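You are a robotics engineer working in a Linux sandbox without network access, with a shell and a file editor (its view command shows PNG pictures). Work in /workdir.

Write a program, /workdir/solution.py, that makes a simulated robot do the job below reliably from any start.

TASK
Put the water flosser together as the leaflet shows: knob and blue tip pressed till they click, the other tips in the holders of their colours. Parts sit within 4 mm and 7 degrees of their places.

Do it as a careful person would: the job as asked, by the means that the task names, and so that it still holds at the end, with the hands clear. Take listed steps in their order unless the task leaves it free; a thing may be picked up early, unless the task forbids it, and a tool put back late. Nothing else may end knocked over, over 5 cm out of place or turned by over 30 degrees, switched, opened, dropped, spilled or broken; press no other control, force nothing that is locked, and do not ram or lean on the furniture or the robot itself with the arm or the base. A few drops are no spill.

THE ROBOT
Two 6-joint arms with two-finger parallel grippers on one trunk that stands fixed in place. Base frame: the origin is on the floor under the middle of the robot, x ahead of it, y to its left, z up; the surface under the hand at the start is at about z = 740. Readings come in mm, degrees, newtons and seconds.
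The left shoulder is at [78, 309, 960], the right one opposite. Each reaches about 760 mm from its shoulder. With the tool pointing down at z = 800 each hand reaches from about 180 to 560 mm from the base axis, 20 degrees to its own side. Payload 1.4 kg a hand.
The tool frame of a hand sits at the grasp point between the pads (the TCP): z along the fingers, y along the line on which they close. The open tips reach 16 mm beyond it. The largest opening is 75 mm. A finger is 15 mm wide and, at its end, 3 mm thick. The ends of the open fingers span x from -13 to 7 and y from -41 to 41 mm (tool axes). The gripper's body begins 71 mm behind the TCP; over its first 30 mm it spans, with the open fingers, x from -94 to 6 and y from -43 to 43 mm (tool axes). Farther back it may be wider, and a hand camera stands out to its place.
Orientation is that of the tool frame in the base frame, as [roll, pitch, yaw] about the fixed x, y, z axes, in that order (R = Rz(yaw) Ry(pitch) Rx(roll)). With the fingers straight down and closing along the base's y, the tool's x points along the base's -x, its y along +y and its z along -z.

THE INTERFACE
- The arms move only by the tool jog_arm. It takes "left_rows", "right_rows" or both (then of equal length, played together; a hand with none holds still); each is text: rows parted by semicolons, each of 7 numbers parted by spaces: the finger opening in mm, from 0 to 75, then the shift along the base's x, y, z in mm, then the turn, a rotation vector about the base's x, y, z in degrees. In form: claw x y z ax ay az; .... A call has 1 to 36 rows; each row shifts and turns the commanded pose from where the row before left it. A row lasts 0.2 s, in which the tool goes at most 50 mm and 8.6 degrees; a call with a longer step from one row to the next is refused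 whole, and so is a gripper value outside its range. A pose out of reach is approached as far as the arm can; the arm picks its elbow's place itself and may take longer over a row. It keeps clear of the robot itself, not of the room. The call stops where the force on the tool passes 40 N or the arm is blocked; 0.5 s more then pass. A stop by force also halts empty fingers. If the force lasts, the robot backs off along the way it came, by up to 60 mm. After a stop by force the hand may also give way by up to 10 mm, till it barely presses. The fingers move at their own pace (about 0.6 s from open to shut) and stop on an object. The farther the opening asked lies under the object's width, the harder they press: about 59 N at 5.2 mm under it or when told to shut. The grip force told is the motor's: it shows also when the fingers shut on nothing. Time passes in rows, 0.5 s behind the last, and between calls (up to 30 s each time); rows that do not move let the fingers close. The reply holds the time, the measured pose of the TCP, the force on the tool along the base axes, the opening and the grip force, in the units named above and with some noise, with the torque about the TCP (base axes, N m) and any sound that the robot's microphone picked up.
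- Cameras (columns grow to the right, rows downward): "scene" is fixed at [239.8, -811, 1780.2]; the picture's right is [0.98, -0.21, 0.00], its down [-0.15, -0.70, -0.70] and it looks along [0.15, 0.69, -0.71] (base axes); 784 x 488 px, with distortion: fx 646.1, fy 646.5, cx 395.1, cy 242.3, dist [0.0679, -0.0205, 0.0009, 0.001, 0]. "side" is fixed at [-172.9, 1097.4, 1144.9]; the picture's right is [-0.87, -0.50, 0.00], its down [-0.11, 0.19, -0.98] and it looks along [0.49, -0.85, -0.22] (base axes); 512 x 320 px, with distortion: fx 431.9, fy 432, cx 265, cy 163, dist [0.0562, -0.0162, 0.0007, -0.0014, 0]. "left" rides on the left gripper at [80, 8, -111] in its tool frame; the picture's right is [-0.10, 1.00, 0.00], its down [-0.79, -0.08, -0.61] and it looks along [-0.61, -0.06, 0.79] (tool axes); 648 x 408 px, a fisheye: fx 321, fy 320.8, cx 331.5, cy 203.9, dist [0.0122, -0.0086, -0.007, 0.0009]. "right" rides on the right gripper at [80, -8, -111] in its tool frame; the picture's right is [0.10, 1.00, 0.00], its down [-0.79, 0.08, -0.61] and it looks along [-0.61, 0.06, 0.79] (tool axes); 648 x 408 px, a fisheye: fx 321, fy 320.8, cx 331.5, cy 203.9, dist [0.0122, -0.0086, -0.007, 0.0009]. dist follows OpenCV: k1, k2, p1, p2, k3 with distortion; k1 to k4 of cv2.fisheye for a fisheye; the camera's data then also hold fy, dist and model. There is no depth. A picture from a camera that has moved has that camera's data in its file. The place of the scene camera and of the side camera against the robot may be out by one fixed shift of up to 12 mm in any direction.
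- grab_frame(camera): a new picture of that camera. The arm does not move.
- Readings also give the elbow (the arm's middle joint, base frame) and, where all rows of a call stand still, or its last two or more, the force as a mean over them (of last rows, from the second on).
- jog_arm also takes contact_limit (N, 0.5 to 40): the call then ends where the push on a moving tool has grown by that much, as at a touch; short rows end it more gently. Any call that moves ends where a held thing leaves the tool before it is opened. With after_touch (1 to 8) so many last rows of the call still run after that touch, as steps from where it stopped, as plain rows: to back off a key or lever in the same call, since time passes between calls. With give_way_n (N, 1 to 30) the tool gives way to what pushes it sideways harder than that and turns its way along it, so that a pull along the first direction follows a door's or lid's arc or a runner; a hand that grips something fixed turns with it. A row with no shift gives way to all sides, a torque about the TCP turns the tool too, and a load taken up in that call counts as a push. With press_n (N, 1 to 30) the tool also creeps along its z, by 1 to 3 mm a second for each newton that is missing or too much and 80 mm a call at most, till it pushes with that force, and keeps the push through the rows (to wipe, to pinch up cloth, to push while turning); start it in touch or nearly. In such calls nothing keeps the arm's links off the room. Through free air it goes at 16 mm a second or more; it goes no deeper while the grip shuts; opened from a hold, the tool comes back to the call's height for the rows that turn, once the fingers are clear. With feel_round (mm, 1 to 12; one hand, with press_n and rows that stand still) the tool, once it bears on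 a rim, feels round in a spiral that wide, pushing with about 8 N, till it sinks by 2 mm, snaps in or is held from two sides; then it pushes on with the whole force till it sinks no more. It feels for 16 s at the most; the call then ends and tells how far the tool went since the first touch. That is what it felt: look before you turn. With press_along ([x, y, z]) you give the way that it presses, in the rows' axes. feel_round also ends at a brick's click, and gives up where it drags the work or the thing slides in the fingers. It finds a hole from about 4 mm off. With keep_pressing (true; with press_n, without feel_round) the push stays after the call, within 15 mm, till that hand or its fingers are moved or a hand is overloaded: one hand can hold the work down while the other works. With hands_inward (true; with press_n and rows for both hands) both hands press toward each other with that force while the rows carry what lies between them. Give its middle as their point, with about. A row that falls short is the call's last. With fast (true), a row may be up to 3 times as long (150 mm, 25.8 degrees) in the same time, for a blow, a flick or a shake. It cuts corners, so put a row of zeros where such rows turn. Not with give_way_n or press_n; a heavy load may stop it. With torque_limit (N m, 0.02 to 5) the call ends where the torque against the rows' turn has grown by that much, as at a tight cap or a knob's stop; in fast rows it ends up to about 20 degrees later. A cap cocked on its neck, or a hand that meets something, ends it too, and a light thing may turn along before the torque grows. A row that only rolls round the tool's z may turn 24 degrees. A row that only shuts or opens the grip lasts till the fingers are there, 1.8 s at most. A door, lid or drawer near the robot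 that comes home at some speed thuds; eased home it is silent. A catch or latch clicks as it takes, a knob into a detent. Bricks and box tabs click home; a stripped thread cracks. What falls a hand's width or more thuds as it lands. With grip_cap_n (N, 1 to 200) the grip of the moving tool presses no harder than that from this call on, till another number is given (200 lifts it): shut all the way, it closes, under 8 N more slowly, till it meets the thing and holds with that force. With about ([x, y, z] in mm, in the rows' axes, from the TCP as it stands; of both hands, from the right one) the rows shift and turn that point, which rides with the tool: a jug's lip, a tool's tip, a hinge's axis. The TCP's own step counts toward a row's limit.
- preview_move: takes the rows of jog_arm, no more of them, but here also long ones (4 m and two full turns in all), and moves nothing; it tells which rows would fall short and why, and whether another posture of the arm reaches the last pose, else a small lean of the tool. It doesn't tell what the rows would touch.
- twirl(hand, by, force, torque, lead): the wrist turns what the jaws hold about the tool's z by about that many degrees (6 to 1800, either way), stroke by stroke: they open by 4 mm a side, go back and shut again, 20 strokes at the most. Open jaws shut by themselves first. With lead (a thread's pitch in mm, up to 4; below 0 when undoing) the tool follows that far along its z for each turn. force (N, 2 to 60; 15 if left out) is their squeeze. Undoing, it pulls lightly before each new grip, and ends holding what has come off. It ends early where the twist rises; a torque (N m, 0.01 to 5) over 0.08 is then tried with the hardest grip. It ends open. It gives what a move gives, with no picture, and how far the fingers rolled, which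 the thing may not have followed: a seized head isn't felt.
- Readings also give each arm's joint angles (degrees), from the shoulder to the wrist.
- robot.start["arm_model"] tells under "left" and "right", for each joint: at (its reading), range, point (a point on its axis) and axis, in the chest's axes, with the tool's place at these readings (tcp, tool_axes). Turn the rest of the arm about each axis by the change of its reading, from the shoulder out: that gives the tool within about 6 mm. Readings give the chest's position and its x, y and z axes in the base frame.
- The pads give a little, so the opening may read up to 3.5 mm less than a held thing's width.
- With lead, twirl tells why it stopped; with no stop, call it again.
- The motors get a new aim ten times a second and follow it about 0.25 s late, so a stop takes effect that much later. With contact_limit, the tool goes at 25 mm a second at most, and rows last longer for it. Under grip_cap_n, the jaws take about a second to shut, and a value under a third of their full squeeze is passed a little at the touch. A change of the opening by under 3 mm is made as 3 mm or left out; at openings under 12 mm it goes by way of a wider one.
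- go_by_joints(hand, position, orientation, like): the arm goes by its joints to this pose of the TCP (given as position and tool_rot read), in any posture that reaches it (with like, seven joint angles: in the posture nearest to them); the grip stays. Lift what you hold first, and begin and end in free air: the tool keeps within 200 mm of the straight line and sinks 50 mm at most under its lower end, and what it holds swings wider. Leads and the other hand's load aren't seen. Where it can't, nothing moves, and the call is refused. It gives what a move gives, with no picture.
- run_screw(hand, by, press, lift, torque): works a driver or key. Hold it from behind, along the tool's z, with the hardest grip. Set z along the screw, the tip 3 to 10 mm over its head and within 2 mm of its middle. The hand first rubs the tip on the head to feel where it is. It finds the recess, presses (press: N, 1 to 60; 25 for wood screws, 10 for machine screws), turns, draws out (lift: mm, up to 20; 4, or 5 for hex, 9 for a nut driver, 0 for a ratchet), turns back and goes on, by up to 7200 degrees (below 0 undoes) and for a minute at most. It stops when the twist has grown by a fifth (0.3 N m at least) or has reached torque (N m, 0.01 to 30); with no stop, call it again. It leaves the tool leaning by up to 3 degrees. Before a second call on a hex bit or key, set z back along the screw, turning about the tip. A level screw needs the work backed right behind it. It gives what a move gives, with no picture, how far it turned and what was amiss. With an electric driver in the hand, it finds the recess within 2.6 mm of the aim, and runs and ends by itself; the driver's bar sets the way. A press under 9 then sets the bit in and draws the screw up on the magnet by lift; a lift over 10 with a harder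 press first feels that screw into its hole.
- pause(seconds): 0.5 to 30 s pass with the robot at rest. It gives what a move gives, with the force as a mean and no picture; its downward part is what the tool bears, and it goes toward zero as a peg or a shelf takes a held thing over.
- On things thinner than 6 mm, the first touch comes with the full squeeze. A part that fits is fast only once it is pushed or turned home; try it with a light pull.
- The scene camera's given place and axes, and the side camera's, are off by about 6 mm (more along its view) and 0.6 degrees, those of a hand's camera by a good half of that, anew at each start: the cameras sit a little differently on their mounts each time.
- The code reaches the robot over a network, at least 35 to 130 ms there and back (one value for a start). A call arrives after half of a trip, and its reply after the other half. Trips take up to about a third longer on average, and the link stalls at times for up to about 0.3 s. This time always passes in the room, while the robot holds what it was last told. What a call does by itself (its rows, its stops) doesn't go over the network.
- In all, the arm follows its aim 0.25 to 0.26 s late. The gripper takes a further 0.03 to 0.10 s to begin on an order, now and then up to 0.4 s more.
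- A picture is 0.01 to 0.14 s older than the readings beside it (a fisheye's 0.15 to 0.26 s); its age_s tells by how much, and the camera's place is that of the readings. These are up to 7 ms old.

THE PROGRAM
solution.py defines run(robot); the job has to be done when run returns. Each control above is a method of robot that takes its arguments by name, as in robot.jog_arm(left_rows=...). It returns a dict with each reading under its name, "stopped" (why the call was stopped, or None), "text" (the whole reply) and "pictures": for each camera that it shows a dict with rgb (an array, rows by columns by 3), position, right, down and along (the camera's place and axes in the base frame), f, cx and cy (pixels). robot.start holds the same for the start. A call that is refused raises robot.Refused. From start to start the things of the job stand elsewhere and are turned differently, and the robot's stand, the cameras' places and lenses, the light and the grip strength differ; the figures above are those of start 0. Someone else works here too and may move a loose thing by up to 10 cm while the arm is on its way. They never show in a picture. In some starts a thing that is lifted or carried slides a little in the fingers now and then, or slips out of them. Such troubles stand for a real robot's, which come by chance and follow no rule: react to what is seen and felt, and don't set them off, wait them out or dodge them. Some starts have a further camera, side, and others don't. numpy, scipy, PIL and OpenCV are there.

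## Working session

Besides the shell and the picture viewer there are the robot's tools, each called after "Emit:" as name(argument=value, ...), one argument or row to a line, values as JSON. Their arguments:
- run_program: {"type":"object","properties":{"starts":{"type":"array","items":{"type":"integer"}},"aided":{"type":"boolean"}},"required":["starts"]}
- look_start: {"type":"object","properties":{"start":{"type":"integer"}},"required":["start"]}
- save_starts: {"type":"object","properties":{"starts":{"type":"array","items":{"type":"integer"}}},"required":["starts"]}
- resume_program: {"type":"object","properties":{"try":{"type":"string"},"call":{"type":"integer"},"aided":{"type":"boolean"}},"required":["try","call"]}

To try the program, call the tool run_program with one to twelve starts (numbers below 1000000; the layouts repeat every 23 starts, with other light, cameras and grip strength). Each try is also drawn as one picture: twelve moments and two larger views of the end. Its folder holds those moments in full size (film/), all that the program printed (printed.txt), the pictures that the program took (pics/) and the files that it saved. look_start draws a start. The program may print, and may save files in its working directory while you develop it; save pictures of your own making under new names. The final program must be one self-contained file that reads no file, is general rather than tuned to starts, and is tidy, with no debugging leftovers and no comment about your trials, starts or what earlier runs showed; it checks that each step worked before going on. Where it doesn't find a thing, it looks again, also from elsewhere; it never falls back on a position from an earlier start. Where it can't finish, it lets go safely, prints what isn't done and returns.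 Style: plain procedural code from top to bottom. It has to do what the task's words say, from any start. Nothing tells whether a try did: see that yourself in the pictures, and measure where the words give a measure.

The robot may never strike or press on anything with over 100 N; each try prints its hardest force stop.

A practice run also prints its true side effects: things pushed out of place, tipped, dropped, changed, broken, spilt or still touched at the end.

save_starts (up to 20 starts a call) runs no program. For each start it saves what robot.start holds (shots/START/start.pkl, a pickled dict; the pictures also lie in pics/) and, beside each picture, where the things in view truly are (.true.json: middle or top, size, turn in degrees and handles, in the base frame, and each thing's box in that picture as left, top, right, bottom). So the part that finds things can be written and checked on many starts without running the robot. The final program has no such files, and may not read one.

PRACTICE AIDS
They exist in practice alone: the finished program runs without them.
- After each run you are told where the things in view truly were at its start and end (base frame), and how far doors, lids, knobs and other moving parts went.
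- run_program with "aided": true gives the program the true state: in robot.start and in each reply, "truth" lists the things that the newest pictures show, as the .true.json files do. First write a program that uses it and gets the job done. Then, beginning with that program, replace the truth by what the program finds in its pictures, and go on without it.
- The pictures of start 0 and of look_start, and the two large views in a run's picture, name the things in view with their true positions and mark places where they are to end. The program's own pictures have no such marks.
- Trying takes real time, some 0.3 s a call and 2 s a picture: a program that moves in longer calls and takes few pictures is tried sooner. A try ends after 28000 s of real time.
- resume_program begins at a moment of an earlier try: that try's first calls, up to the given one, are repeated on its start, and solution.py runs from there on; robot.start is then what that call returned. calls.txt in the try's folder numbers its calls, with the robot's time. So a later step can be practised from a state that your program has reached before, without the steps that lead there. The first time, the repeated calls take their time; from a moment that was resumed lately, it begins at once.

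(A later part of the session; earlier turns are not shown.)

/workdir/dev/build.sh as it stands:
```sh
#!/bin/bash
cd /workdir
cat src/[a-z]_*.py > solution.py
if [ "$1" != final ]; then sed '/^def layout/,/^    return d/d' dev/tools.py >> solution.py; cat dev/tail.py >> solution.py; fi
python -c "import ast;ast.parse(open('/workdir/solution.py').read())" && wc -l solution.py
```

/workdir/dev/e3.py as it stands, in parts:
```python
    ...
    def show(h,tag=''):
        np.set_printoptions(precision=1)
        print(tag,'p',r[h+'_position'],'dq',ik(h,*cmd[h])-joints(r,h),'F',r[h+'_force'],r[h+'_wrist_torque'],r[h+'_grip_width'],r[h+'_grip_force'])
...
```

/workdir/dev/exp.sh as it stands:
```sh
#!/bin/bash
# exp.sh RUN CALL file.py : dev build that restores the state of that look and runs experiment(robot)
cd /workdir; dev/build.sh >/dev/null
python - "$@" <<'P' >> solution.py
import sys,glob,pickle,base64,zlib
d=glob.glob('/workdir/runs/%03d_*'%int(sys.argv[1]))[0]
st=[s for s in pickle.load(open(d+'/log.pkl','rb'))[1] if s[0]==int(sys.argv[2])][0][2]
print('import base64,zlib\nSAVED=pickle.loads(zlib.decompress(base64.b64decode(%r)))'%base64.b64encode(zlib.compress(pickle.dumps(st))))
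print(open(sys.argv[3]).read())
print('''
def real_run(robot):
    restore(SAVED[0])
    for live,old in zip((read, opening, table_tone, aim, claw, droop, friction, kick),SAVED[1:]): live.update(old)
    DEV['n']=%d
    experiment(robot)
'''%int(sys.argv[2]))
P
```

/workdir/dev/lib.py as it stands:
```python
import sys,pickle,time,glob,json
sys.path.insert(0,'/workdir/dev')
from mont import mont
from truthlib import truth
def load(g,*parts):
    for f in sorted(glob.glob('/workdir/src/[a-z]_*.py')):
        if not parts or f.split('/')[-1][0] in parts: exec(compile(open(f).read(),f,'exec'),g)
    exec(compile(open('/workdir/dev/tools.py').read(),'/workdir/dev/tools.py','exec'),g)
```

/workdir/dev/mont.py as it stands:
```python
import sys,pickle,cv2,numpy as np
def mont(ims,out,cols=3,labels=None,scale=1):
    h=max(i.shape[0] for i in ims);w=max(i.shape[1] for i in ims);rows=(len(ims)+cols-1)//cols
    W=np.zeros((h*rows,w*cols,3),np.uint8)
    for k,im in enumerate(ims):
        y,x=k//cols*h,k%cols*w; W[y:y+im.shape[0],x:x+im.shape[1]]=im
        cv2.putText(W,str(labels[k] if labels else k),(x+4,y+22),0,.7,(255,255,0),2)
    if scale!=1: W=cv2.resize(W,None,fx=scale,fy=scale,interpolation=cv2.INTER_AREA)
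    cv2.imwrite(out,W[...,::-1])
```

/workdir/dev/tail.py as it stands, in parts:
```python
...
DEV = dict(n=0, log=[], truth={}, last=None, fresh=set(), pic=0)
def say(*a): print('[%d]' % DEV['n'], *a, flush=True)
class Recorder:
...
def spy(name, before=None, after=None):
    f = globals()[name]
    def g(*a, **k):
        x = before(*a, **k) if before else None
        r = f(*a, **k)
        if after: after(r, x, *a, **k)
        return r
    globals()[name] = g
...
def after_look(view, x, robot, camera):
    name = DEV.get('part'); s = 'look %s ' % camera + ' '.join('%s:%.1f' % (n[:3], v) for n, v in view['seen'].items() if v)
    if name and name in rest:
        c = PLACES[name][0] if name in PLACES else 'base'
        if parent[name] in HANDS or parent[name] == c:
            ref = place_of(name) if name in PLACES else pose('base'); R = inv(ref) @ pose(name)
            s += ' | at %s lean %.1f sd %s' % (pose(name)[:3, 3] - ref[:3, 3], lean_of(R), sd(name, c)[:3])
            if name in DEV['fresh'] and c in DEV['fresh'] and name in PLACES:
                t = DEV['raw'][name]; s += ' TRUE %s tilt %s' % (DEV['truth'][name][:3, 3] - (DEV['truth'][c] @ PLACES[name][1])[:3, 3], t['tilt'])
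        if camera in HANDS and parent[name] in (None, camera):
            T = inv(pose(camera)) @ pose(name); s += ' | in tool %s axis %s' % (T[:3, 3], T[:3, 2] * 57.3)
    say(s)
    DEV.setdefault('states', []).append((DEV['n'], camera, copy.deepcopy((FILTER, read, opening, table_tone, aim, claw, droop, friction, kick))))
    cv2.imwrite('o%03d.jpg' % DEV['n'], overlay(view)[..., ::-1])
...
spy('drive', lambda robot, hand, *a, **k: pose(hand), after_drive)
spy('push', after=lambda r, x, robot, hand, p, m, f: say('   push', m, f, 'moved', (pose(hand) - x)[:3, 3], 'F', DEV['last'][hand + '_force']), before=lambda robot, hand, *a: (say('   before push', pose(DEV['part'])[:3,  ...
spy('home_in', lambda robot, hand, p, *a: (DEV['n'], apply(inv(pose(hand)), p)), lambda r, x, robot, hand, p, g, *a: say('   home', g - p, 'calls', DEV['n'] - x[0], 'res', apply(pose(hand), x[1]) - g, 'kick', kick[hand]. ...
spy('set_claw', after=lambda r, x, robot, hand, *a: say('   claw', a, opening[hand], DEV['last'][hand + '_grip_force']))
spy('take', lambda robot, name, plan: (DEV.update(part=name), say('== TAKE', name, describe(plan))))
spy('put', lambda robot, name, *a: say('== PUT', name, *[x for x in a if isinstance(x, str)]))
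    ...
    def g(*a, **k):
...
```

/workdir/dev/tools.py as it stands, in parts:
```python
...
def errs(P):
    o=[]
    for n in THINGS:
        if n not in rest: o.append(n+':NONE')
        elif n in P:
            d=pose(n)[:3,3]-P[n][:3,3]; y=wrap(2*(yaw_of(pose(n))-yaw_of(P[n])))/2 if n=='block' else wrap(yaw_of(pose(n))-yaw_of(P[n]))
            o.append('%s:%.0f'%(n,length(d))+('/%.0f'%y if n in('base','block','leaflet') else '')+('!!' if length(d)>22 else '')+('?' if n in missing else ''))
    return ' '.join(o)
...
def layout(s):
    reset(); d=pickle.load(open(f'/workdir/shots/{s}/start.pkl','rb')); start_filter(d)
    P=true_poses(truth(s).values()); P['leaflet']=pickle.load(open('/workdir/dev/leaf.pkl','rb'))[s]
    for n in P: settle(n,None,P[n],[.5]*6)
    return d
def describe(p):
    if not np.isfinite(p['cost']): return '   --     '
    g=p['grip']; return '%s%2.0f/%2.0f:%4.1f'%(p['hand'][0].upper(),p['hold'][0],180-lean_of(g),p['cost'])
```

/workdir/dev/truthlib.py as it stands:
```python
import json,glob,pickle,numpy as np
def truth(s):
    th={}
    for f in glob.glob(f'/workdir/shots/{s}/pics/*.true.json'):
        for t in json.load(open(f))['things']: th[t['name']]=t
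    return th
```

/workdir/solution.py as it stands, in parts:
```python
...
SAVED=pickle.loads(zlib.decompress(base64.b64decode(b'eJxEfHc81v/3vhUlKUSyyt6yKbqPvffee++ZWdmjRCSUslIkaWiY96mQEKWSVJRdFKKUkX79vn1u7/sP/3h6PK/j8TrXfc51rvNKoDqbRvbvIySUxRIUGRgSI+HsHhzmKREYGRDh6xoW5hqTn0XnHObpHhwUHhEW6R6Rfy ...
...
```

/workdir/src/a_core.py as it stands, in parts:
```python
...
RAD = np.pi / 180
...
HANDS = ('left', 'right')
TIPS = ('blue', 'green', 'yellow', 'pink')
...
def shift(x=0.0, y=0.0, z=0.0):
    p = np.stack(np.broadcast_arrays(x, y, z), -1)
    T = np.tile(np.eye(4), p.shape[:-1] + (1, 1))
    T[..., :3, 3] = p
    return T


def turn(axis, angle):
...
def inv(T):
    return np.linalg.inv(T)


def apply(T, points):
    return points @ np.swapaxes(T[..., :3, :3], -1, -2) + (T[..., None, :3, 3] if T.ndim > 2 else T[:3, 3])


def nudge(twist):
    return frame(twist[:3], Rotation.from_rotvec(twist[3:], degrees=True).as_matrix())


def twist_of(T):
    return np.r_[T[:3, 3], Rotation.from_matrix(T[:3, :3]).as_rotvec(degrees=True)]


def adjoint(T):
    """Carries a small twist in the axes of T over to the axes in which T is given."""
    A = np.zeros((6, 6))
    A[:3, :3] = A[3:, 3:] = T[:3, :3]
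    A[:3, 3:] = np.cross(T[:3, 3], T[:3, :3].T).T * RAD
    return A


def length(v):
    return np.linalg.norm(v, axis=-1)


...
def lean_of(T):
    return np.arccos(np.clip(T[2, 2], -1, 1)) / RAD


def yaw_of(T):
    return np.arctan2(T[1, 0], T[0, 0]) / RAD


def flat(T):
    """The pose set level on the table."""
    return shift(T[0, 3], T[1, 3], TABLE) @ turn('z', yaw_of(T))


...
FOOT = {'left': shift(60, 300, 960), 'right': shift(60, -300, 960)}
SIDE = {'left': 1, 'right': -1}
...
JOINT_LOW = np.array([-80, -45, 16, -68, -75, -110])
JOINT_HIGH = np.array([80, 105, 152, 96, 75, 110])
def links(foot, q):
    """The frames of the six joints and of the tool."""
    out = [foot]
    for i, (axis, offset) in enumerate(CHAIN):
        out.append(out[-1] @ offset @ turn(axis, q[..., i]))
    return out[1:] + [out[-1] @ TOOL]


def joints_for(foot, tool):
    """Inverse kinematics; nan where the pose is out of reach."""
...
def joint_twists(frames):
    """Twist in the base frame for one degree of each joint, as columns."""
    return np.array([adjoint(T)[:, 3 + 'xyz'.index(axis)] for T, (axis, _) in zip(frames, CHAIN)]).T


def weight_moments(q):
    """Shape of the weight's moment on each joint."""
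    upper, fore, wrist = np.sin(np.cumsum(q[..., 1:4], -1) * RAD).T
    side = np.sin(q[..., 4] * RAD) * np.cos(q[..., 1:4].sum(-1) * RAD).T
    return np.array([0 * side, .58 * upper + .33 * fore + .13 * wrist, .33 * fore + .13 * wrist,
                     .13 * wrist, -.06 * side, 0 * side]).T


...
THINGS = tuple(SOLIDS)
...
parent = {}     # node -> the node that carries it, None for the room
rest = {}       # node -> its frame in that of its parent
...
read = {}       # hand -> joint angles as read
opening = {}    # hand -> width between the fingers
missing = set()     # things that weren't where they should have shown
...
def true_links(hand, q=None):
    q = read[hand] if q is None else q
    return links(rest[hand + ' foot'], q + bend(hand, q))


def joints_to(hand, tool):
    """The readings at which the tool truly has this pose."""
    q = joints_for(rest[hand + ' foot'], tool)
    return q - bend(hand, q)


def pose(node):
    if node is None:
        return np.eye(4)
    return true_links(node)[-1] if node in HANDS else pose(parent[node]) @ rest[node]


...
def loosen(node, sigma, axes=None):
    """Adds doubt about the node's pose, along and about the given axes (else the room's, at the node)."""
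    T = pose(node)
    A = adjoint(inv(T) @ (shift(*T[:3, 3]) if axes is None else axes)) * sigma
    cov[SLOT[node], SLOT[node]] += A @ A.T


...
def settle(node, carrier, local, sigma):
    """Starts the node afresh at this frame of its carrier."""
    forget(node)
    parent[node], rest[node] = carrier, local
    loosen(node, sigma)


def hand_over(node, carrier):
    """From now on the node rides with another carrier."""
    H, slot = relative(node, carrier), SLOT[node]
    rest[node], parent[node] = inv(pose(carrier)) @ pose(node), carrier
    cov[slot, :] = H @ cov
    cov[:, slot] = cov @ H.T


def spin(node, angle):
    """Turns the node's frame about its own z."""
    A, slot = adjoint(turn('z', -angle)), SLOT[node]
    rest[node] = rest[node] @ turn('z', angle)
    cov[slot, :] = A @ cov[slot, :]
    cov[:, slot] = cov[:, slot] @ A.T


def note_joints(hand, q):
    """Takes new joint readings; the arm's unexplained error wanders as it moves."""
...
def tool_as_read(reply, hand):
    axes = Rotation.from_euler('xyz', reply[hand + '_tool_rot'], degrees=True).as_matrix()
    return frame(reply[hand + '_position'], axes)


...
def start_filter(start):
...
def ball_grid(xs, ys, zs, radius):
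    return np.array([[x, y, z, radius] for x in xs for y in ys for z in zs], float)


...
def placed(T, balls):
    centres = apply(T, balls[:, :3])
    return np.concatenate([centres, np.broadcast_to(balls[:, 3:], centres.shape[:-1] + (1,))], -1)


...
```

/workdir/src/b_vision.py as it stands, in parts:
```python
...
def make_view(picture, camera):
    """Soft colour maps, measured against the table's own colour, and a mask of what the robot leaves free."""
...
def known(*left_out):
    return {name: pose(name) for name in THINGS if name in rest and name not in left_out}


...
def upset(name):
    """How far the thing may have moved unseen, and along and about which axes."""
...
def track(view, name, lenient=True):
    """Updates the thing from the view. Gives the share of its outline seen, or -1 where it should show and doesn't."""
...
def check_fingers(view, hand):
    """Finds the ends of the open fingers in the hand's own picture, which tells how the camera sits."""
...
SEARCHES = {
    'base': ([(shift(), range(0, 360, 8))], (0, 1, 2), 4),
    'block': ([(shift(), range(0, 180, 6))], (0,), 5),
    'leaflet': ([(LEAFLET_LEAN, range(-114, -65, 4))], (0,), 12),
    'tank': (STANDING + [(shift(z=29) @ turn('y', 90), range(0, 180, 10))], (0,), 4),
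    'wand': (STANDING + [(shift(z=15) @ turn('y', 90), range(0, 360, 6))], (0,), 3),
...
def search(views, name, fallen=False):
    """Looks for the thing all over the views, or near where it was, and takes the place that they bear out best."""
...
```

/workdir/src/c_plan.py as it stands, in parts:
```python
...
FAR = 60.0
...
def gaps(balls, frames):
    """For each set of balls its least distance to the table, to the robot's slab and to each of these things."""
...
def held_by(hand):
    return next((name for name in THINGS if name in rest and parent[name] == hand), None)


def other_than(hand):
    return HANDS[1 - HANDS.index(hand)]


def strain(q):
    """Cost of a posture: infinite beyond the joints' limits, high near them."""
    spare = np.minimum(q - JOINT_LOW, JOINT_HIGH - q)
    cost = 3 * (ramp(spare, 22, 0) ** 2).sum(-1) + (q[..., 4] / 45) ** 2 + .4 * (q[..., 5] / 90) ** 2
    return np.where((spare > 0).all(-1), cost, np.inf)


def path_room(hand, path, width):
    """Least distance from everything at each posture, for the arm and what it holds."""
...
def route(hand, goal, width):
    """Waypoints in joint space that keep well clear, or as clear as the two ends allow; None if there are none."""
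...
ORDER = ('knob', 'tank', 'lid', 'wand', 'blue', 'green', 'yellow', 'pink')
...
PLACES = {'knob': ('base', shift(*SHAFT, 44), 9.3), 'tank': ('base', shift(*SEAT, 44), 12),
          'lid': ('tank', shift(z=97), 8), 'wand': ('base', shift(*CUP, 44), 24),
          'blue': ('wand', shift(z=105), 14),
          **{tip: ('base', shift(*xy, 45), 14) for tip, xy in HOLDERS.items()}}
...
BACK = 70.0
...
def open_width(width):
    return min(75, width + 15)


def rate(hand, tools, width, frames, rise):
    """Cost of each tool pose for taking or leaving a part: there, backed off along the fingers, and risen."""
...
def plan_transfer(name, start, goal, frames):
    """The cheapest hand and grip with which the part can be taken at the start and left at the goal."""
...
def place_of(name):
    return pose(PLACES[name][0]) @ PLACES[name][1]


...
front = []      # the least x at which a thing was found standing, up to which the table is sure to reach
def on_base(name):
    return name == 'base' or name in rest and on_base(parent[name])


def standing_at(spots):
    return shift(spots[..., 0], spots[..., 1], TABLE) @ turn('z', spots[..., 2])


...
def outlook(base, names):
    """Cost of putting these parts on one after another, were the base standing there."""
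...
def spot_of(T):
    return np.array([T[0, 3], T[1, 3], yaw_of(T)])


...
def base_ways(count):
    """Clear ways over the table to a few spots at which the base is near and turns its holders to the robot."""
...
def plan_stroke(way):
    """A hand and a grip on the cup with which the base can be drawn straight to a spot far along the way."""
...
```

```bash
cd /workdir && cat >> src/c_plan.py <<'E'


def plan_drag(names):
    """The next stroke towards a spot at which these parts go on much more easily; None if there is no need or no way."""
    now = outlook(pose('base'), names)
    if now > 5.6 * len(names) + 3:
        ways = base_ways(4)
        costs = [outlook(standing_at(way[-1]), names) for way in ways]
        for i in np.argsort(costs):
            stroke = plan_stroke(ways[i]) if costs[i] < now - 6 else None
            if stroke:
                return stroke
    return None


# ---------------------------------------------------------------- a place on the table

def plan_relay(name, goal=None):
    """A transfer to a free spot on the table, from which the part can go on to the goal if there is one."""
    spots = np.mgrid[front[0]:front[0] + 241:30, -300:301:30, 0:1].reshape(3, -1).T
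    room = gaps(placed(standing_at(spots), ball_grid([0], [0], [20], 0)), known(name))[:, 1:].min(-1)
    merit = length(spots - [440, pose(name)[1, 3] / 4, 0]) + 8 * (FAR - room)
    rests = turn('z', [-135, -45, 45, 135]) @ SEARCHES[name][0][1][0] @ shift(z=-35) if name in TIPS else [shift()]
    best = dict(cost=np.inf, total=np.inf)
    for _ in range(2 if name in TIPS else 6):
        spot = spots[merit.argmin()]
        merit[length(spots - spot) < 70] = np.inf
        for T in standing_at(spot) @ np.array(rests):
            plan = plan_transfer(name, pose(name), T, known())
            total = plan['cost'] + (0 if goal is None else plan_transfer(name, T, goal, known())['cost'])
            if total < best['total']:
                best = dict(plan, total=total, goal=T)
    return best
E
cat > dev/t_drag.py <<'E'
from lib import *
load(globals(),'a','b','c')
for s in map(int,sys.argv[1:]) if sys.argv[1:] else range(23):
    layout(s); t=time.time(); front[:]=[min(pose(n)[0,3] for n in THINGS)]; o='%2d %s'%(s,spot_of(pose('base')).astype(int))
    for i,n in enumerate(ORDER):
        for _ in range(6 if i<4 else 0):
            p=plan_drag(ORDER[i:])
            if not p: break
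            o+=' {'+describe(p)+'>%s}'%spot_of(p['path'][-1]).astype(int); settle('base',None,p['path'][-1],[.5]*6)
        pl=describe(plan_transfer(n,pose(n),place_of(n),known())); settle(n,PLACES[n][0],PLACES[n][1],[.5]*6)
        o+='|'+pl
    print(' '.join(o.split()),'%.0fs'%(time.time()-t),flush=True)
E
cd dev && (OMP_NUM_THREADS=1 python t_drag.py $(seq 0 11) > /tmp/d1.txt 2>&1 & OMP_NUM_THREADS=1 python t_drag.py $(seq 12 22) > /tmp/d2.txt 2>&1; wait); cat /tmp/d1.txt /tmp/d2.txt
```

```text
0 [337 338 83]|L 4/30: 4.8|L55/20: 2.4 {L50/10: 2.0>[ 340 60 -170]} {L50/20: 1.3>[460 60 -90]}|R14/30: 4.9|L62/30: 2.3|L42/30: 6.2|L42/30: 6.1|L18/50: 5.6|L18/50: 5.8 54s
1 [659 -39 89] {R50/50: 4.8>[620 -60 160]} {R50/50: 4.1>[ 580 -60 -120]}|L 4/40: 5.5|R55/30: 2.4 {L50/50: 2.2>[460 -20 -90]}|L14/40: 5.1|L62/40: 2.5|L42/30: 5.9|L42/30: 5.9|L18/50: 5.5|L18/50: 5.8 40s
2 [598 -21 149] {R50/50: 6.1>[ 600 -20 -130]}|L 4/30: 4.8|R55/40: 2.6 {L50/50: 4.3>[500 -20 -80]}|R14/30: 4.9|L62/30: 2.3|R42/50: 6.6|L18/50: 5.4|L18/50: 5.6|L18/50: 5.5 38s
3 [480 22 111] {L50/30: 2.1>[ 460 0 -130]}|R 4/50: 6.1|R55/40: 2.7|R14/30: 4.9|L82/30: 2.2|L42/30: 5.7|L42/30: 5.5|L42/50: 6.9|L42/40: 7.0 24s
4 [626 20 93] {R50/40: 3.2>[600 120 40]} {L50/30: 4.1>[580 60 -80]}|R 4/30: 4.9|L55/40: 2.7|R14/50: 5.7|L82/30: 2.2|L42/40: 6.0|L42/30: 5.8|L18/50: 5.6|L18/50: 5.9 45s
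5 [423 122 159] {L50/20: 1.6>[480 60 -90]}|L 4/30: 6.6|R55/30: 2.4|R14/30: 4.9|L82/20: 2.2|L42/30: 5.8|L42/30: 5.8|L18/50: 5.4|L18/50: 5.5 30s
6 [538 86 -58]|L 4/30: 4.9|L55/40: 2.7|R14/50: 5.7|L82/20: 2.2|L42/30: 7.3|L42/30: 6.6|R18/50: 8.4|R18/50: 7.6 67s
7 [ 522 42 -118]|R 4/50: 5.9|R55/30: 2.4|R14/30: 4.9|L62/50: 3.5|L42/50: 5.7|L42/30: 5.4|L42/50: 6.4|L42/50: 6.4 10s
8 [ 520 23 -139] {L50/30: 1.2>[ 500 20 -119]}|L 4/20: 4.8|R55/20: 2.4|R14/30: 4.9|L82/30: 2.2|L42/30: 6.5|L42/30: 5.6|L18/15: 8.5|L42/40: 7.6 55s
9 [336 -26 109] {L50/20: 1.6>[ 340 -40 -140]}|R 4/10: 5.4|L55/30: 2.4|R14/30: 4.9|L82/20: 2.2|L42/30: 5.7|L42/30: 5.4|L42/50: 6.4|L42/50: 6.5 33s
10 [634 -6 -72]|R 4/40: 5.0|R55/50: 3.2|R14/50: 6.2|L62/40: 2.9|L42/50: 7.4|L18/50: 5.6|L18/50: 5.2|L18/50: 5.2 11s
11 [630 131 -85]|R 4/50: 6.1|L55/50: 3.2|L14/50: 5.7|L62/40: 2.6|L42/40: 6.6|L42/30: 5.5|L42/40: 6.9|L42/40: 6.8 9s
12 [500 66 -39] {L50/20: 1.2>[480 80 -80]}|L 4/40: 6.0|L55/30: 2.4|L14/50: 8.4|L82/40: 2.5|L42/30: 6.4|L42/30: 6.5|L18/50: 5.5|L18/50: 5.7 28s
13 [497 94 105] {L50/20: 1.6>[ 440 100 -140]}|L 4/30: 4.8|R55/20: 2.4|R14/20: 5.1|L82/30: 2.2|L42/30: 6.0|L42/30: 5.6|L18/15: 7.7|L42/30: 8.5 47s
14 [ 420 -138 49] {R50/10: 1.7>[ 420 -120 -59]}|R 4/40: 5.7|R55/20: 2.4|R14/20: 4.9|L82/20: 2.2|R42/30: 6.9|R42/30: 6.4|L18/40: 7.7|L18/50: 6.1 32s
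15 [521 -63 169] {R50/30: 1.7>[ 460 -60 -100]}|R 4/20: 4.9|R55/30: 2.4|R14/30: 4.9|L82/30: 2.2|L42/30: 6.8|L42/30: 6.1|L18/50: 9.2|L42/30: 7.7 72s
16 [493 4 95] {R50/20: 1.7>[ 440 -40 -149]}|L 4/30: 4.8 {L50/30: 1.2>[ 500 40 -100]}|R75/30: 2.4|R14/30: 4.9|L82/30: 2.2|L42/30: 6.0|L42/30: 6.0|L18/50: 6.3|L42/40: 7.5 40s
17 [591 93 -93]|L 4/30: 4.8|L75/70: 7.1|L14/50: 5.8|L62/30: 2.4|L42/40: 5.8|L42/30: 5.6|L18/50: 6.0|L18/50: 6.1 10s
18 [510 74 178] {L50/30: 1.9>[460 60 -90]}|L 4/30: 4.8|R55/30: 2.4|R14/30: 4.9|L82/50: 3.1|L42/30: 5.8|L18/50: 5.3|L18/50: 5.3|L18/50: 5.6 24s
19 [616 -1 115] {L50/50: 4.4>[600 80 180]} {L50/40: 3.1>[ 500 100 -100]}|L 4/20: 5.2|L55/20: 2.4|L14/30: 4.9|L82/20: 2.2|L42/30: 5.9|L42/30: 5.7|L18/50: 6.4|L42/40: 6.8 44s
20 [569 129 -91]|L 4/20: 4.8|L55/40: 2.7|R14/50: 5.9|L82/30: 2.2|L42/40: 5.8|L42/30: 5.4|L42/40: 6.9|L42/40: 6.9 13s
21 [558 144 179] {L50/30: 2.8>[560 140 -59]}|L 4/30: 4.8|L55/30: 2.5|L14/40: 6.0|L62/40: 2.7|L42/30: 6.2|L42/30: 6.1|L18/50: 5.9|L18/50: 6.1 27s
22 [ 532 123 -166] {L50/30: 2.0>[480 60 -70]}|R 4/30: 4.8|R55/30: 2.4|L14/30: 4.9|L82/20: 2.2|L42/30: 6.4|L42/30: 6.3|L18/50: 5.4|L18/50: 5.3 26s
```

```bash
cd /workdir && sed -i 's/if now > 5.6 \* len(names) + 3:/if now > 5.6 * len(names):/; s/costs\[i\] < now - 6 else/costs[i] < now - 4 else/' src/c_plan.py && cat > src/d_move.py <<'E'


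# ---------------------------------------------------------------- moving

STIFFNESS = np.array([75, 75, 75, 27, 27, 27])      # N m per radian
WEIGHTS = {'tank': 1.2, 'wand': 1.5, 'lid': .3}     # N
PARKED = np.array([15, 0, 95, 75, 0, 0])
FINE = [1, 3, 4]    # the joints that make small corrections: shoulder, wrist pitch and wrist side
aim = {}        # hand -> joint angles as commanded
claw = {}       # hand -> opening as commanded
grasp = {}      # hand -> opening at which it took what it holds
droop = {}      # hand -> command less reading, in the middle of each joint's friction
rub = {}        # hand -> degrees by which each joint trails its command when it bears no weight
kick = {}       # hand -> how far beyond its friction a pulse must go to start each fine joint, downward and upward
astray = set()  # hands whose command is in doubt after a stop
clicks = []


def start_arms():
    for hand in HANDS:
        aim[hand], claw[hand], droop[hand] = read[hand], 75, np.zeros(6)
        rub[hand] = np.array([.45, .4, .45, .95, .75, .7])
        kick[hand] = np.array([[1.2, .5, .5]] * 2)


def note(reply):
    for hand in HANDS:
        note_joints(hand, joints_for(FOOT[hand], tool_as_read(reply, hand)))
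        opening[hand] = reply[hand + '_grip_width']
    heard = reply['text'].partition('heard:')[2]
    if 'click' in heard or 'snap' in heard:
        clicks.append(reply['time_s'])
    return reply


def rates(hand, point, q=None):
    """How a point that rides with the tool moves for one degree of each joint."""
    return (adjoint(shift(*-point)) @ joint_twists(true_links(hand, q)))[:3]


def lead(hand, point, force, q=None):
    """By how much the joints must be led for the point to press with the force."""
    return force @ rates(hand, point, q) / 1000 / RAD ** 2 / STIFFNESS


def at_ease(hand, q):
    """The command that holds the arm and its load at this posture, in the middle of the joints' friction."""
    weight = np.array([0, 0, WEIGHTS.get(held_by(hand), 0)])
    return q + droop[hand] + lead(hand, true_links(hand, q)[-1][:3, 3], weight, q)


def friction(hand, q):
    return rub[hand] + 1.75 * np.abs(weight_moments(q))


def spaced(corners, pace):
    """Postures along the corners, the tool going at most pace mm from one to the next."""
    out = []
    for a, b in zip(corners, corners[1:]):
        tools = links(np.eye(4), np.linspace(a, b, 9))[-1]
        steps = np.array([twist_of(T) for T in inv(tools[:-1]) @ tools[1:]])
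        size = 8 * max(length(steps[:, :3]).max(), 5.5 * length(steps[:, 3:]).max())
        out += list(np.linspace(a, b, int(size / pace) + 2)[1:])
    return out


def check_hold(hand):
    name = held_by(hand)
    if name and opening[hand] < .6 * grasp[hand]:
        settle(name, None, flat(pose(name)), [30, 30, .3, .2, .2, 6])
        missing.add(name)
        raise RuntimeError(f'the {name} slipped out of the {hand} hand')


def send(robot, hand, commands, **options):
    """Commands these joint angles in turn and lets the arm come to rest. Tells whether it ran to the end."""
    commands = spaced([aim[hand], *commands, commands[-1]], 44)
    for first in range(0, len(commands), 36):
        batch = [aim[hand], *commands[first:first + 36]]
        tools = links(FOOT[hand], np.array(batch))[-1]
        turns = Rotation.from_matrix((tools[1:] @ inv(tools[:-1]))[:, :3, :3]).as_rotvec(degrees=True)
        rows = np.c_[np.full(len(turns), claw[hand]), np.diff(tools[:, :3, 3], axis=0), turns]
        text = '; '.join(' '.join(f'{value:.3f}' for value in row) for row in rows)
        stopped = note(robot.jog_arm(**{hand + '_rows': text}, **options))['stopped']
        aim[hand] = read[hand] if stopped else batch[-1]
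        if stopped:
            astray.add(hand)
        check_hold(hand)
        if stopped:
            return False
    return True


def leading(hand, corners, pace):
    """Commands that take the joints along the corners, each led by its friction, and the way each last went."""
    at, way, commands = read[hand], np.zeros(6), []
    postures = [at, *spaced([at, *corners], pace)]
    for q in postures[1:-2] + spaced(postures[-3:], min(pace, 12)):
        moving = np.abs(q - at) > .1
        way = np.where(moving, np.sign(q - at), way)
        if not commands:
            commands.append(at_ease(hand, at) + way * friction(hand, at))
        at = np.where(moving, q, at)
        commands.append(at_ease(hand, at) + way * friction(hand, at))
    return commands, way


def drive(robot, hand, corners, pace):
    """Takes the joints along the corners through free air, and learns their friction from where they stop."""
    before = np.vstack([read[hand], *corners])
    commands, way = leading(hand, corners, pace)
    if not send(robot, hand, commands):
        raise RuntimeError(f'the {hand} arm was stopped on its way')
    q = read[hand]
    slid = (way * (q - before)).max(0) > .4
    surprise = slid * np.clip(aim[hand] - at_ease(hand, q) - way * friction(hand, q), -1.2, 1.2)
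    droop[hand] = droop[hand] + (.7 if hand in astray else .3) * surprise
    rub[hand] = np.clip(rub[hand] + .2 * way * surprise, 0, 2)


def line_to(hand, tool):
    """Postures that take the tool straight to this pose."""
    here = pose(hand)
    twist = twist_of(inv(here) @ tool)
    count = int(max(length(twist[:3]), 4 * length(twist[3:])) / 20) + 1
    corners = joints_to(hand, np.array([here @ nudge(twist * (i + 1) / count) for i in range(count)]))
    if not ((corners > JOINT_LOW - 4) & (corners < JOINT_HIGH + 4)).all():
        raise RuntimeError(f'the {hand} hand was sent out of reach')
    return list(corners)


def steer(robot, hand, tool, pace=12):
    drive(robot, hand, line_to(hand, tool), pace)


def home_in(robot, hand, point, goal, across, along):
    """Brings a point that rides with the tool to the goal, to within so much across and along the shoulder's way.

    Joints that are led slowly stick and then jump, so the last millimetres are made by short pulses."""
    local, steered = apply(inv(pose(hand)), point), 0
    for _ in range(12):
        point = apply(pose(hand), local)
        J = rates(hand, point)[:, FINE]
        need, sizes = np.linalg.solve(J, goal - point), length(J.T)
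        sideways = length(np.cross(J.T, J[:, 0])) / sizes[0]
        off = np.abs(need) * np.r_[sizes[0], sideways[1:]] > [along, .7 * across, .7 * across]
        if not off.any():
            break
        if np.abs(need).max() > 1.3 and steered < 3:
            steered += 1
            steer(robot, hand, shift(*(goal - point)) @ pose(hand), 8)
            continue
        need, way, before = np.clip(need, -1.3, 1.3) * off, (need > 0).astype(int), read[hand]
        pulse = np.sign(need) * (friction(hand, before)[FINE] + kick[hand][way, [0, 1, 2]]) + 1.2 * need
        middle, axes = at_ease(hand, before), np.eye(6)[FINE]
        send(robot, hand, [middle, middle + pulse @ axes, middle + .7 * need @ axes])
        short = np.sign(need) * (need - (read[hand] - before)[FINE])
        kick[hand][way, [0, 1, 2]] += np.clip(np.where(short > .6 * np.abs(need), short + .1, short), -.5, .35) * off
        kick[hand] = np.clip(kick[hand], -.3, 2.2)


def set_claw(robot, hand, width, squeeze=200):
    claw[hand] = width
    send(robot, hand, [at_ease(hand, read[hand])] * 5, grip_cap_n=squeeze)


def ease(robot, hand):
    """Takes the push out of the arm."""
    send(robot, hand, spaced([aim[hand], at_ease(hand, read[hand])], 15))


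def take_bearings(robot, hand):
    """Gives the arm a command that is known again, after a stop."""
    tool = links(FOOT[hand], read[hand])[-1]
    angles = Rotation.from_matrix(tool[:3, :3]).as_euler('xyz', degrees=True)
    aim[hand] = read[hand]
    note(robot.go_by_joints(hand=hand, position=tool[:3, 3].tolist(), orientation=angles.tolist()))
    astray.discard(hand)


def travel(robot, hand, tool, width=None):
    """Goes to the pose by a clear way, the other arm making room if need be. Tells whether there was one."""
    goal, span = joints_to(hand, tool), max(opening[hand], width or 0)
    if not np.isfinite(goal).all():
        return False
    corners = route(hand, goal, span)
    if corners is None:
        park(robot, other_than(hand))
        corners = route(hand, goal, span)
    if corners is not None:
        claw[hand] = claw[hand] if width is None else width
        drive(robot, hand, corners, 30)
    return corners is not None


def park(robot, hand):
    """Draws the arm back to its own side, clear of everything."""
    goals = PARKED * [SIDE[hand], 1, 1, 1, 1, 1] + np.outer(range(4), [6 * SIDE[hand], -10, 0, 5, 0, 0])
    goal = goals[np.argmax(np.minimum(path_room(hand, goals, opening[hand]), 50))]
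    corners = route(hand, goal, opening[hand]) if np.abs(goal - read[hand]).max() > 5 else None
    if corners is not None:
        drive(robot, hand, corners, 36)
E
cat > src/e_task.py <<'E'


# ---------------------------------------------------------------- looking

VANTAGES = ((380, 230, 970, -25, 0), (400, 150, 1000, -50, 25), (400, 380, 980, 10, 20), (330, 200, 1000, -65, 0))


def look(robot, camera):
    """Takes a picture and updates everything that it shows."""
    view = make_view(robot.grab_frame(camera=camera)['pictures'][camera], camera)
    view['seen'] = {name: track(view, name) for name in THINGS if name in rest}
    return view


def lacking(names):
    return [name for name in names if name not in rest or name in missing]


def find(views, name, fallen=False):
    if search(views, name, fallen) and name in TIPS and 'block' in rest and lean_of(pose(name)) < 20:
        spin(name, yaw_of(pose('block')) - yaw_of(pose(name)))


def look_about(robot, hand):
    """Looks with the hand's camera and the scene's, and finds what stands on the table elsewhere than it did."""
    views = [look(robot, hand), look(robot, 'scene')]
    for name in lacking(THINGS):
        if parent.get(name) is None:
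            find(views, name)
    return views


def vantages(robot):
    """Takes the hands to one place after another from which they see the table, and gives the views from there."""
    for x, y, z, bearing, tilt in VANTAGES:
        views = []
        for hand in HANDS:
            tool = shift(x, SIDE[hand] * y, z) @ turn('z', SIDE[hand] * bearing) @ turn('y', 180 - tilt)
            park(robot, other_than(hand))
            if not held_by(hand) and any(travel(robot, hand, shift(z=up) @ tool, 75) for up in (0, 50)):
                views += look_about(robot, hand)
                check_fingers(views[-2], hand)
        yield views


def survey(robot, names):
    """Looks over the table till these things are found, standing or fallen."""
    for views in vantages(robot):
        for name in lacking(names):
            find(views, name, True)
        if not lacking(names):
            return


# ---------------------------------------------------------------- taking and leaving

def raised(hand, tool, most):
    """The pose raised by as much of this height as the arm reaches."""
    tools = shift(z=np.linspace(most, 0, 8)) @ tool
    return tools[np.argmax(strain(joints_to(hand, tools)) < strain(joints_to(hand, tool)) + 3)]


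def moved(name, before):
    return name in missing or length(twist_of(inv(before) @ pose(name))) > 25


def grip(robot, name, plan):
    """Closes the fingers on the part."""
    hand, (_, width, squeeze, _) = plan['hand'], plan['hold']
    before = pose(name)

    def backed(distance):
        return pose(name) @ plan['grip'] @ shift(z=-distance)

    park(robot, other_than(hand))
    if not any(travel(robot, hand, raised(hand, backed(BACK), up), open_width(width)) for up in (70, 0)):
        raise RuntimeError(f'there was no clear way to the {name}')
    look_about(robot, hand)
    for distance in (BACK, BACK / 2.2, 0):
        if moved(name, before):
            raise RuntimeError(f'the {name} was not where it had been')
        steer(robot, hand, backed(distance))
        look(robot, hand)
    for _ in range(3):
        off = np.abs((inv(backed(0)) @ pose(hand))[:3, 3])
        if off[1] < (2 if name == 'base' else .8) and off.max() < (3 if name == 'base' else 2):
            break
        home_in(robot, hand, pose(hand)[:3, 3], backed(0)[:3, 3], .8, 1.5)
        look(robot, hand)
    set_claw(robot, hand, 0, squeeze)
    grasp[hand] = opening[hand]
    if abs(opening[hand] - width + 1) > min(3.5, width / 2):
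        loosen(name, *upset(name))
        raise RuntimeError(f'the fingers missed the {name}')
    hand_over(name, hand)
    loosen(name, [.3, 1, .3, 2, .7, 2], pose(hand))
    look(robot, hand)


def lift(robot, name):
    hand = parent[name]
    steer(robot, hand, raised(hand, pose(hand), 40))
    look(robot, hand)


def withdraw(robot, hand):
    """Opens the fingers and backs off along them."""
    set_claw(robot, hand, open_width(opening[hand] + 1))
    tools = pose(hand) @ shift(z=np.linspace(-BACK, 0, 6))
    steer(robot, hand, tools[np.argmax(np.isfinite(strain(joints_to(hand, tools))))])


def leave(robot, name, carrier):
    """Lets go of the part, which stays on the carrier or, with none, on the table."""
    hand = parent[name]
    ease(robot, hand)
    hand_over(name, carrier)
    if carrier is None and lean_of(pose(name)) < 20:
        settle(name, None, flat(pose(name)), [4, 4, .3, .2, .2, 4])
    else:
        loosen(name, [1, 1, 1.5, 1.5, 1.5, 1.5])
    withdraw(robot, hand)
    look(robot, hand)


def drag_base(robot, plan):
    hand = plan['hand']
    grip(robot, 'base', plan)
    tools = plan['path'] @ inv(pose('base')) @ pose(hand)
    postures = joints_to(hand, shift(z=pose(hand)[2, 3] - tools[:, 2, 3]) @ tools)
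    if np.isfinite(postures).all():
        send(robot, hand, leading(hand, list(postures[1:]), 10)[0])
    leave(robot, 'base', None)
    look_about(robot, hand)


# ---------------------------------------------------------------- putting parts on

CLICKING = ('knob', 'blue')
TRIALS = ((0, 0), (0, 0), (-1.8, 0), (1.8, 0), (0, 1.6), (0, -1.6), (-3.6, 0), (3.6, 0))
done = set()    # parts that were seen, or heard, to sit in their places


def height_of(name):
    return (inv(place_of(name)) @ pose(name))[2, 3]


def sits(name, within):
    """Whether the part is in its seat, and at most so much too high."""
    T = inv(place_of(name)) @ pose(name)
    return name not in missing and length(T[:2, 3]) < 5 and -5 < T[2, 3] < within and lean_of(T) < 9


def carry(robot, name, goal):
    """Takes the held part over the goal, turned about its axis as suits the arm best. Gives that turn."""
    hand = parent[name]
    spins = turn('z', np.arange(0, 360, 6))
    costs = rate(hand, goal @ spins @ inv(rest[name]), open_width(grasp[hand] + 1), known(name), 40)
    for i in np.argsort(costs)[:3]:
        tool = shift(z=PLACES[name][2] + 25) @ goal @ spins[i] @ inv(rest[name])
        if np.isfinite(costs[i]) and travel(robot, hand, raised(hand, tool, 40)):
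            look_about(robot, hand)
            return spins[i]
    raise RuntimeError(f'there was no clear way for the {name}')


def dipped(hand, point, q, depth):
    """The posture at which the shoulder alone has let the point down by so much; it moves most steadily alone."""
    return q + np.eye(6)[1] * depth / -rates(hand, point, q)[2, 1]


def line_up(robot, name, local, aside):
    """Brings the held part to where the shoulder alone would dip it into the mouth of its place."""
    hand, (carrier, _, rim) = parent[name], PLACES[name]

    def mouth():
        return shift(*(turn('z', read[hand][0]) @ shift(*aside))[:3, 3]) @ pose(carrier) @ local @ shift(z=rim)

    for height in (24, 7) if height_of(name) > rim + 25 else (7,):
        q = dipped(hand, mouth()[:3, 3], joints_to(hand, mouth() @ inv(rest[name])), -height)
        if not np.isfinite(q).all():
            raise RuntimeError(f'the place of the {name} was out of reach')
        steer(robot, hand, true_links(hand, q)[-1])
        look(robot, hand if height > 7 else 'scene')
    for last in (False, False, False, True):
        look(robot, hand)
        point = pose(name)[:3, 3]
        way = rates(hand, point)[:, 1] / -rates(hand, point)[2, 1]
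        gap = (point - mouth()[:3, 3])[2]
        if last or length(point + gap * way - mouth()[:3, 3]) < .6 and 2 < gap < 10:
            return mouth()[:3, 3]
        home_in(robot, hand, point, mouth()[:3, 3] - 6 * way, .45, 3)


def insert(robot, name, mouth):
    """Lets the part down through the mouth with a light push. Gives the posture at which it would be home."""
    hand, point, rim = parent[name], pose(name)[:3, 3], PLACES[name][2]
    seat = dipped(hand, point, read[hand], point[2] - mouth[2] + rim)
    corners = [seat]
    if length((true_links(hand, seat)[-1] @ rest[name])[:2, 3] - mouth[:2]) > 2.5:
        entry = dipped(hand, point, read[hand], point[2] - mouth[2] + 4)
        seat = joints_to(hand, shift(z=4 - rim) @ true_links(hand, entry)[-1])
        send(robot, hand, leading(hand, [entry], 3)[0])
        corners = [seat]
    commands = leading(hand, corners, 3)[0]
    send(robot, hand, commands + spaced([commands[-1], commands[-1] + lead(hand, point, np.array([0, 0, -3]))], 8))
    return seat


def press(robot, name, seat):
    """Pushes down harder and harder, and against any drift, till the part clicks or is home. Tells whether it clicked."""
    hand, heard = parent[name], len(clicks)
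    for force in range(6, 28 if name in CLICKING else 13, 3):
        if len(clicks) > heard or name not in CLICKING and height_of(name) < 1.5:
            break
        point = pose(name)[:3, 3]
        drift = (rates(hand, point) @ (read[hand] - seat))[:2]
        push = np.r_[np.clip(-.35 * drift, -2.5, 2.5), -force]
        if not send(robot, hand, spaced([aim[hand], at_ease(hand, seat) + lead(hand, point, push)], 12)):
            break


def put(robot, name):
    """Puts the held part into its place."""
    hand, (carrier, local, rim) = parent[name], PLACES[name]
    for _ in range(3):
        before = pose(carrier)
        spun = local @ carry(robot, name, place_of(name))
        if not moved(carrier, before):
            break
    for aside in TRIALS:
        if moved(carrier, before):
            raise RuntimeError(f'the {carrier} was not where it had been')
        seat = insert(robot, name, line_up(robot, name, spun, aside))
        look(robot, hand)
        if height_of(name) < rim - 3.5:
            press(robot, name, seat)
            leave(robot, name, carrier)
            return
        ease(robot, hand)
        steer(robot, hand, shift(z=12) @ pose(hand))
        loosen(name, *upset(name))
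    raise RuntimeError(f'the {name} would not go in')


def press_again(robot, name, plan):
    """Takes a fresh grip on a part that sits in its place without having clicked, and presses it home."""
    hand = plan['hand']
    grip(robot, name, plan)
    press(robot, name, joints_to(hand, shift(z=-max(height_of(name), 2)) @ pose(hand)))
    leave(robot, name, PLACES[name][0])


def set_down(robot, name, goal):
    """Leaves the held part at the goal on the table."""
    hand = parent[name]
    if name not in TIPS:
        goal = goal @ carry(robot, name, goal)
    elif not travel(robot, hand, shift(z=50) @ goal @ inv(rest[name])):
        raise RuntimeError(f'there was no clear way for the {name}')
    for height in (15, 3):
        steer(robot, hand, shift(z=height) @ goal @ inv(rest[name]), 8)
        look(robot, hand)
    send(robot, hand, leading(hand, line_to(hand, shift(z=-8) @ goal @ inv(rest[name])), 3)[0])
    leave(robot, name, None)


# ---------------------------------------------------------------- the job

def step(robot, name):
    """Does the next thing that brings the part nearer to its place."""
    carrier, local, rim = PLACES[name]
    if lacking([name, carrier, 'base']):
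        survey(robot, [name, carrier, 'base'])
    if lacking([name, carrier, 'base']):
        raise RuntimeError('not found: ' + ', '.join(lacking([name, carrier, 'base'])))
    heard = len(clicks)
    if parent[name] in HANDS:
        put(robot, name)
    else:
        to_come = [part for part in ORDER if part not in done and part in rest]
        stroke = plan_drag(to_come) if not on_base('wand') and len(strokes) < 8 else None
        if stroke:
            strokes.append(stroke)
            drag_base(robot, stroke)
            return
        plan = plan_transfer(name, pose(name), place_of(name), known())
        relay = plan_relay(name, place_of(name)) if plan['cost'] > 14 else dict(total=np.inf)
        if relay['total'] + 4 < plan['cost']:
            grip(robot, name, relay)
            lift(robot, name)
            set_down(robot, name, relay['goal'])
        elif not np.isfinite(plan['cost']):
            raise RuntimeError(f'no grip suits the {name}')
        elif name in CLICKING and sits(name, rim - 3.5):
            press_again(robot, name, plan)
        else:
            grip(robot, name, plan)
            lift(robot, name)
            put(robot, name)
    if parent[name] == carrier and (len(clicks) > heard if name in CLICKING else sits(name, 4.5)):
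        settle(name, carrier, local @ turn('z', yaw_of(rest[name])), [.7, .7, .3, .4, .4, .1])
        missing.discard(name)
        done.add(name)


def recover(robot):
    """Gets the hands out of the way after a mishap."""
    for hand in HANDS:
        if held_by(hand) == 'base':
            leave(robot, 'base', None)
        elif path_room(hand, read[hand][None], opening[hand])[0] < 25:
            if held_by(hand):
                ease(robot, hand)
                lift(robot, held_by(hand))
            else:
                withdraw(robot, hand)


strokes = []


def run(robot):
    start_filter(robot.start)
    start_arms()
    views = [make_view(robot.start['pictures'][camera], camera) for camera in ('scene', *HANDS)]
    for hand, view in zip(HANDS, views[1:]):
        check_fingers(view, hand)
    for name in THINGS:
        find(views, name)
    survey(robot, THINGS)
    front.append(min(T[0, 3] for T in known().values()))
    for name in ORDER:
        for _ in range(12):
            try:
                for hand in list(astray):
                    take_bearings(robot, hand)
                step(robot, name)
            except (RuntimeError, robot.Refused) as mishap:
                print('Trying again:', mishap)
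                recover(robot)
            if name in done:
                break
        else:
            print('Not done:', name)
            break
    for hand in HANDS:
        park(robot, hand)
E
python - <<'E'
p='/workdir/dev/tail.py'; s=open(p).read()
s=s.replace("aim, claw, droop, friction, kick))))","aim, claw, droop, rub, kick, grasp, astray, done, front))))")
import re
a=s.index("spy('push'"); b=s.index("spy('home_in'")
s=s[:a]+'''def after_press(r, x, robot, name, *a):
    hand = parent[name]; say('   press calls', DEV['n'] - x, 'at', pose(name)[:3, 3] - place_of(name)[:3, 3], 'F', DEV['last'][hand + '_force'], DEV['last'][hand + '_wrist_torque'])
spy('press', lambda *a: DEV['n'], after_press)
spy('insert', lambda robot, name, m: say('   insert, gap %.1f' % (pose(name)[2, 3] - m[2])))
'''+s[b:]
s=s.replace("'fr', friction[hand]","'rub', rub[hand]")
s=s.replace("spy('take', lambda robot, name, plan: (DEV.update(part=name), say('== TAKE', name, describe(plan))))","spy('grip', lambda robot, name, plan: (DEV.update(part=name), say('== TAKE', name, describe(plan), (spot_of(pose('base')), spot_of(plan['path'][-1])) if 'path' in plan else '')))\nspy('drag_base', after=lambda *a: say('dragged', spot_of(pose('base')), errs(DEV['truth'])))\nspy('step', after=lambda r, x, robot, name: say('== STEP', name, name in done))\nspy('set_down', lambda robot, name, g: say('== SET DOWN', name, g[:3, 3]))\nspy('take_bearings', lambda robot, h: read[h], lambda r, x, robot, h: say('bearings', read[h] - x))")
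open(p,'w').write(s)
p='/workdir/dev/exp.sh'; s=open(p).read()
s=s.replace("droop, friction, kick),SAVED[1:]): live.update(old)","droop, rub, kick, grasp, astray, done),SAVED[1:]): live.update(old)\n    front.extend(SAVED[-1])")
open(p,'w').write(s)
E
cat > dev/show.sh <<'E'
#!/bin/bash
# show.sh RUN [from-regex] [to-regex] : compact log
f=$(ls -d /workdir/runs/$(printf %03d $1)_*)/printed.txt
grep -v drive $f | sed -E 's/ kick \[.*//; s/(look [a-z]+) [^|]*\|/\1 |/; s/ sd \[[^]]*\]//; s/  +/ /g; s/\[ /[/g; s/ \]/]/g' | grep -v "look scene" | awk "/${2:-.}/,/${3:-XXXXXX}/" | cut -c1-${W:-200}
E
cat > dev/brief.sh <<'E'
#!/bin/bash
# brief.sh RUN... : one short block a run
for r in "$@"; do d=$(ls -d /workdir/runs/$(printf %03d $r)_*); echo "--- $(basename $d)"
grep -E "== |!!|Trying|Not done|insert|dragged|survey|search|Error|END|press|bearings|line [0-9]+, in" $d/printed.txt | grep -vE "^\[0\] search" | sed -E 's/ +/ /g; s/\[ /[/g; s/ \]/]/g; s/== PUT [a-z]+//; s/^\[[0-9]+\] insert, gap.*/ins/; s/^\[[0-9]+\] press calls ([0-9]+).*/pr\1/; s/^\[[0-9]+\] !! jog_arm None \[.heard: ([a-z ]+).\]/<\1>/; s/^\[[0-9]+\] == STEP [a-z]+ True/OK@/; s/^\[[0-9]+\] == STEP [a-z]+ False/no@/; s/== TAKE //; s/^\[[0-9]+\] *$//; s/array//g' | tr '\n' ' ' | tr '@' '\n' | sed -E 's/ +/ /g' | cut -c1-${W:-420}; echo; done
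E
chmod +x dev/*.sh; dev/build.sh
```

```text
1732 solution.py
```

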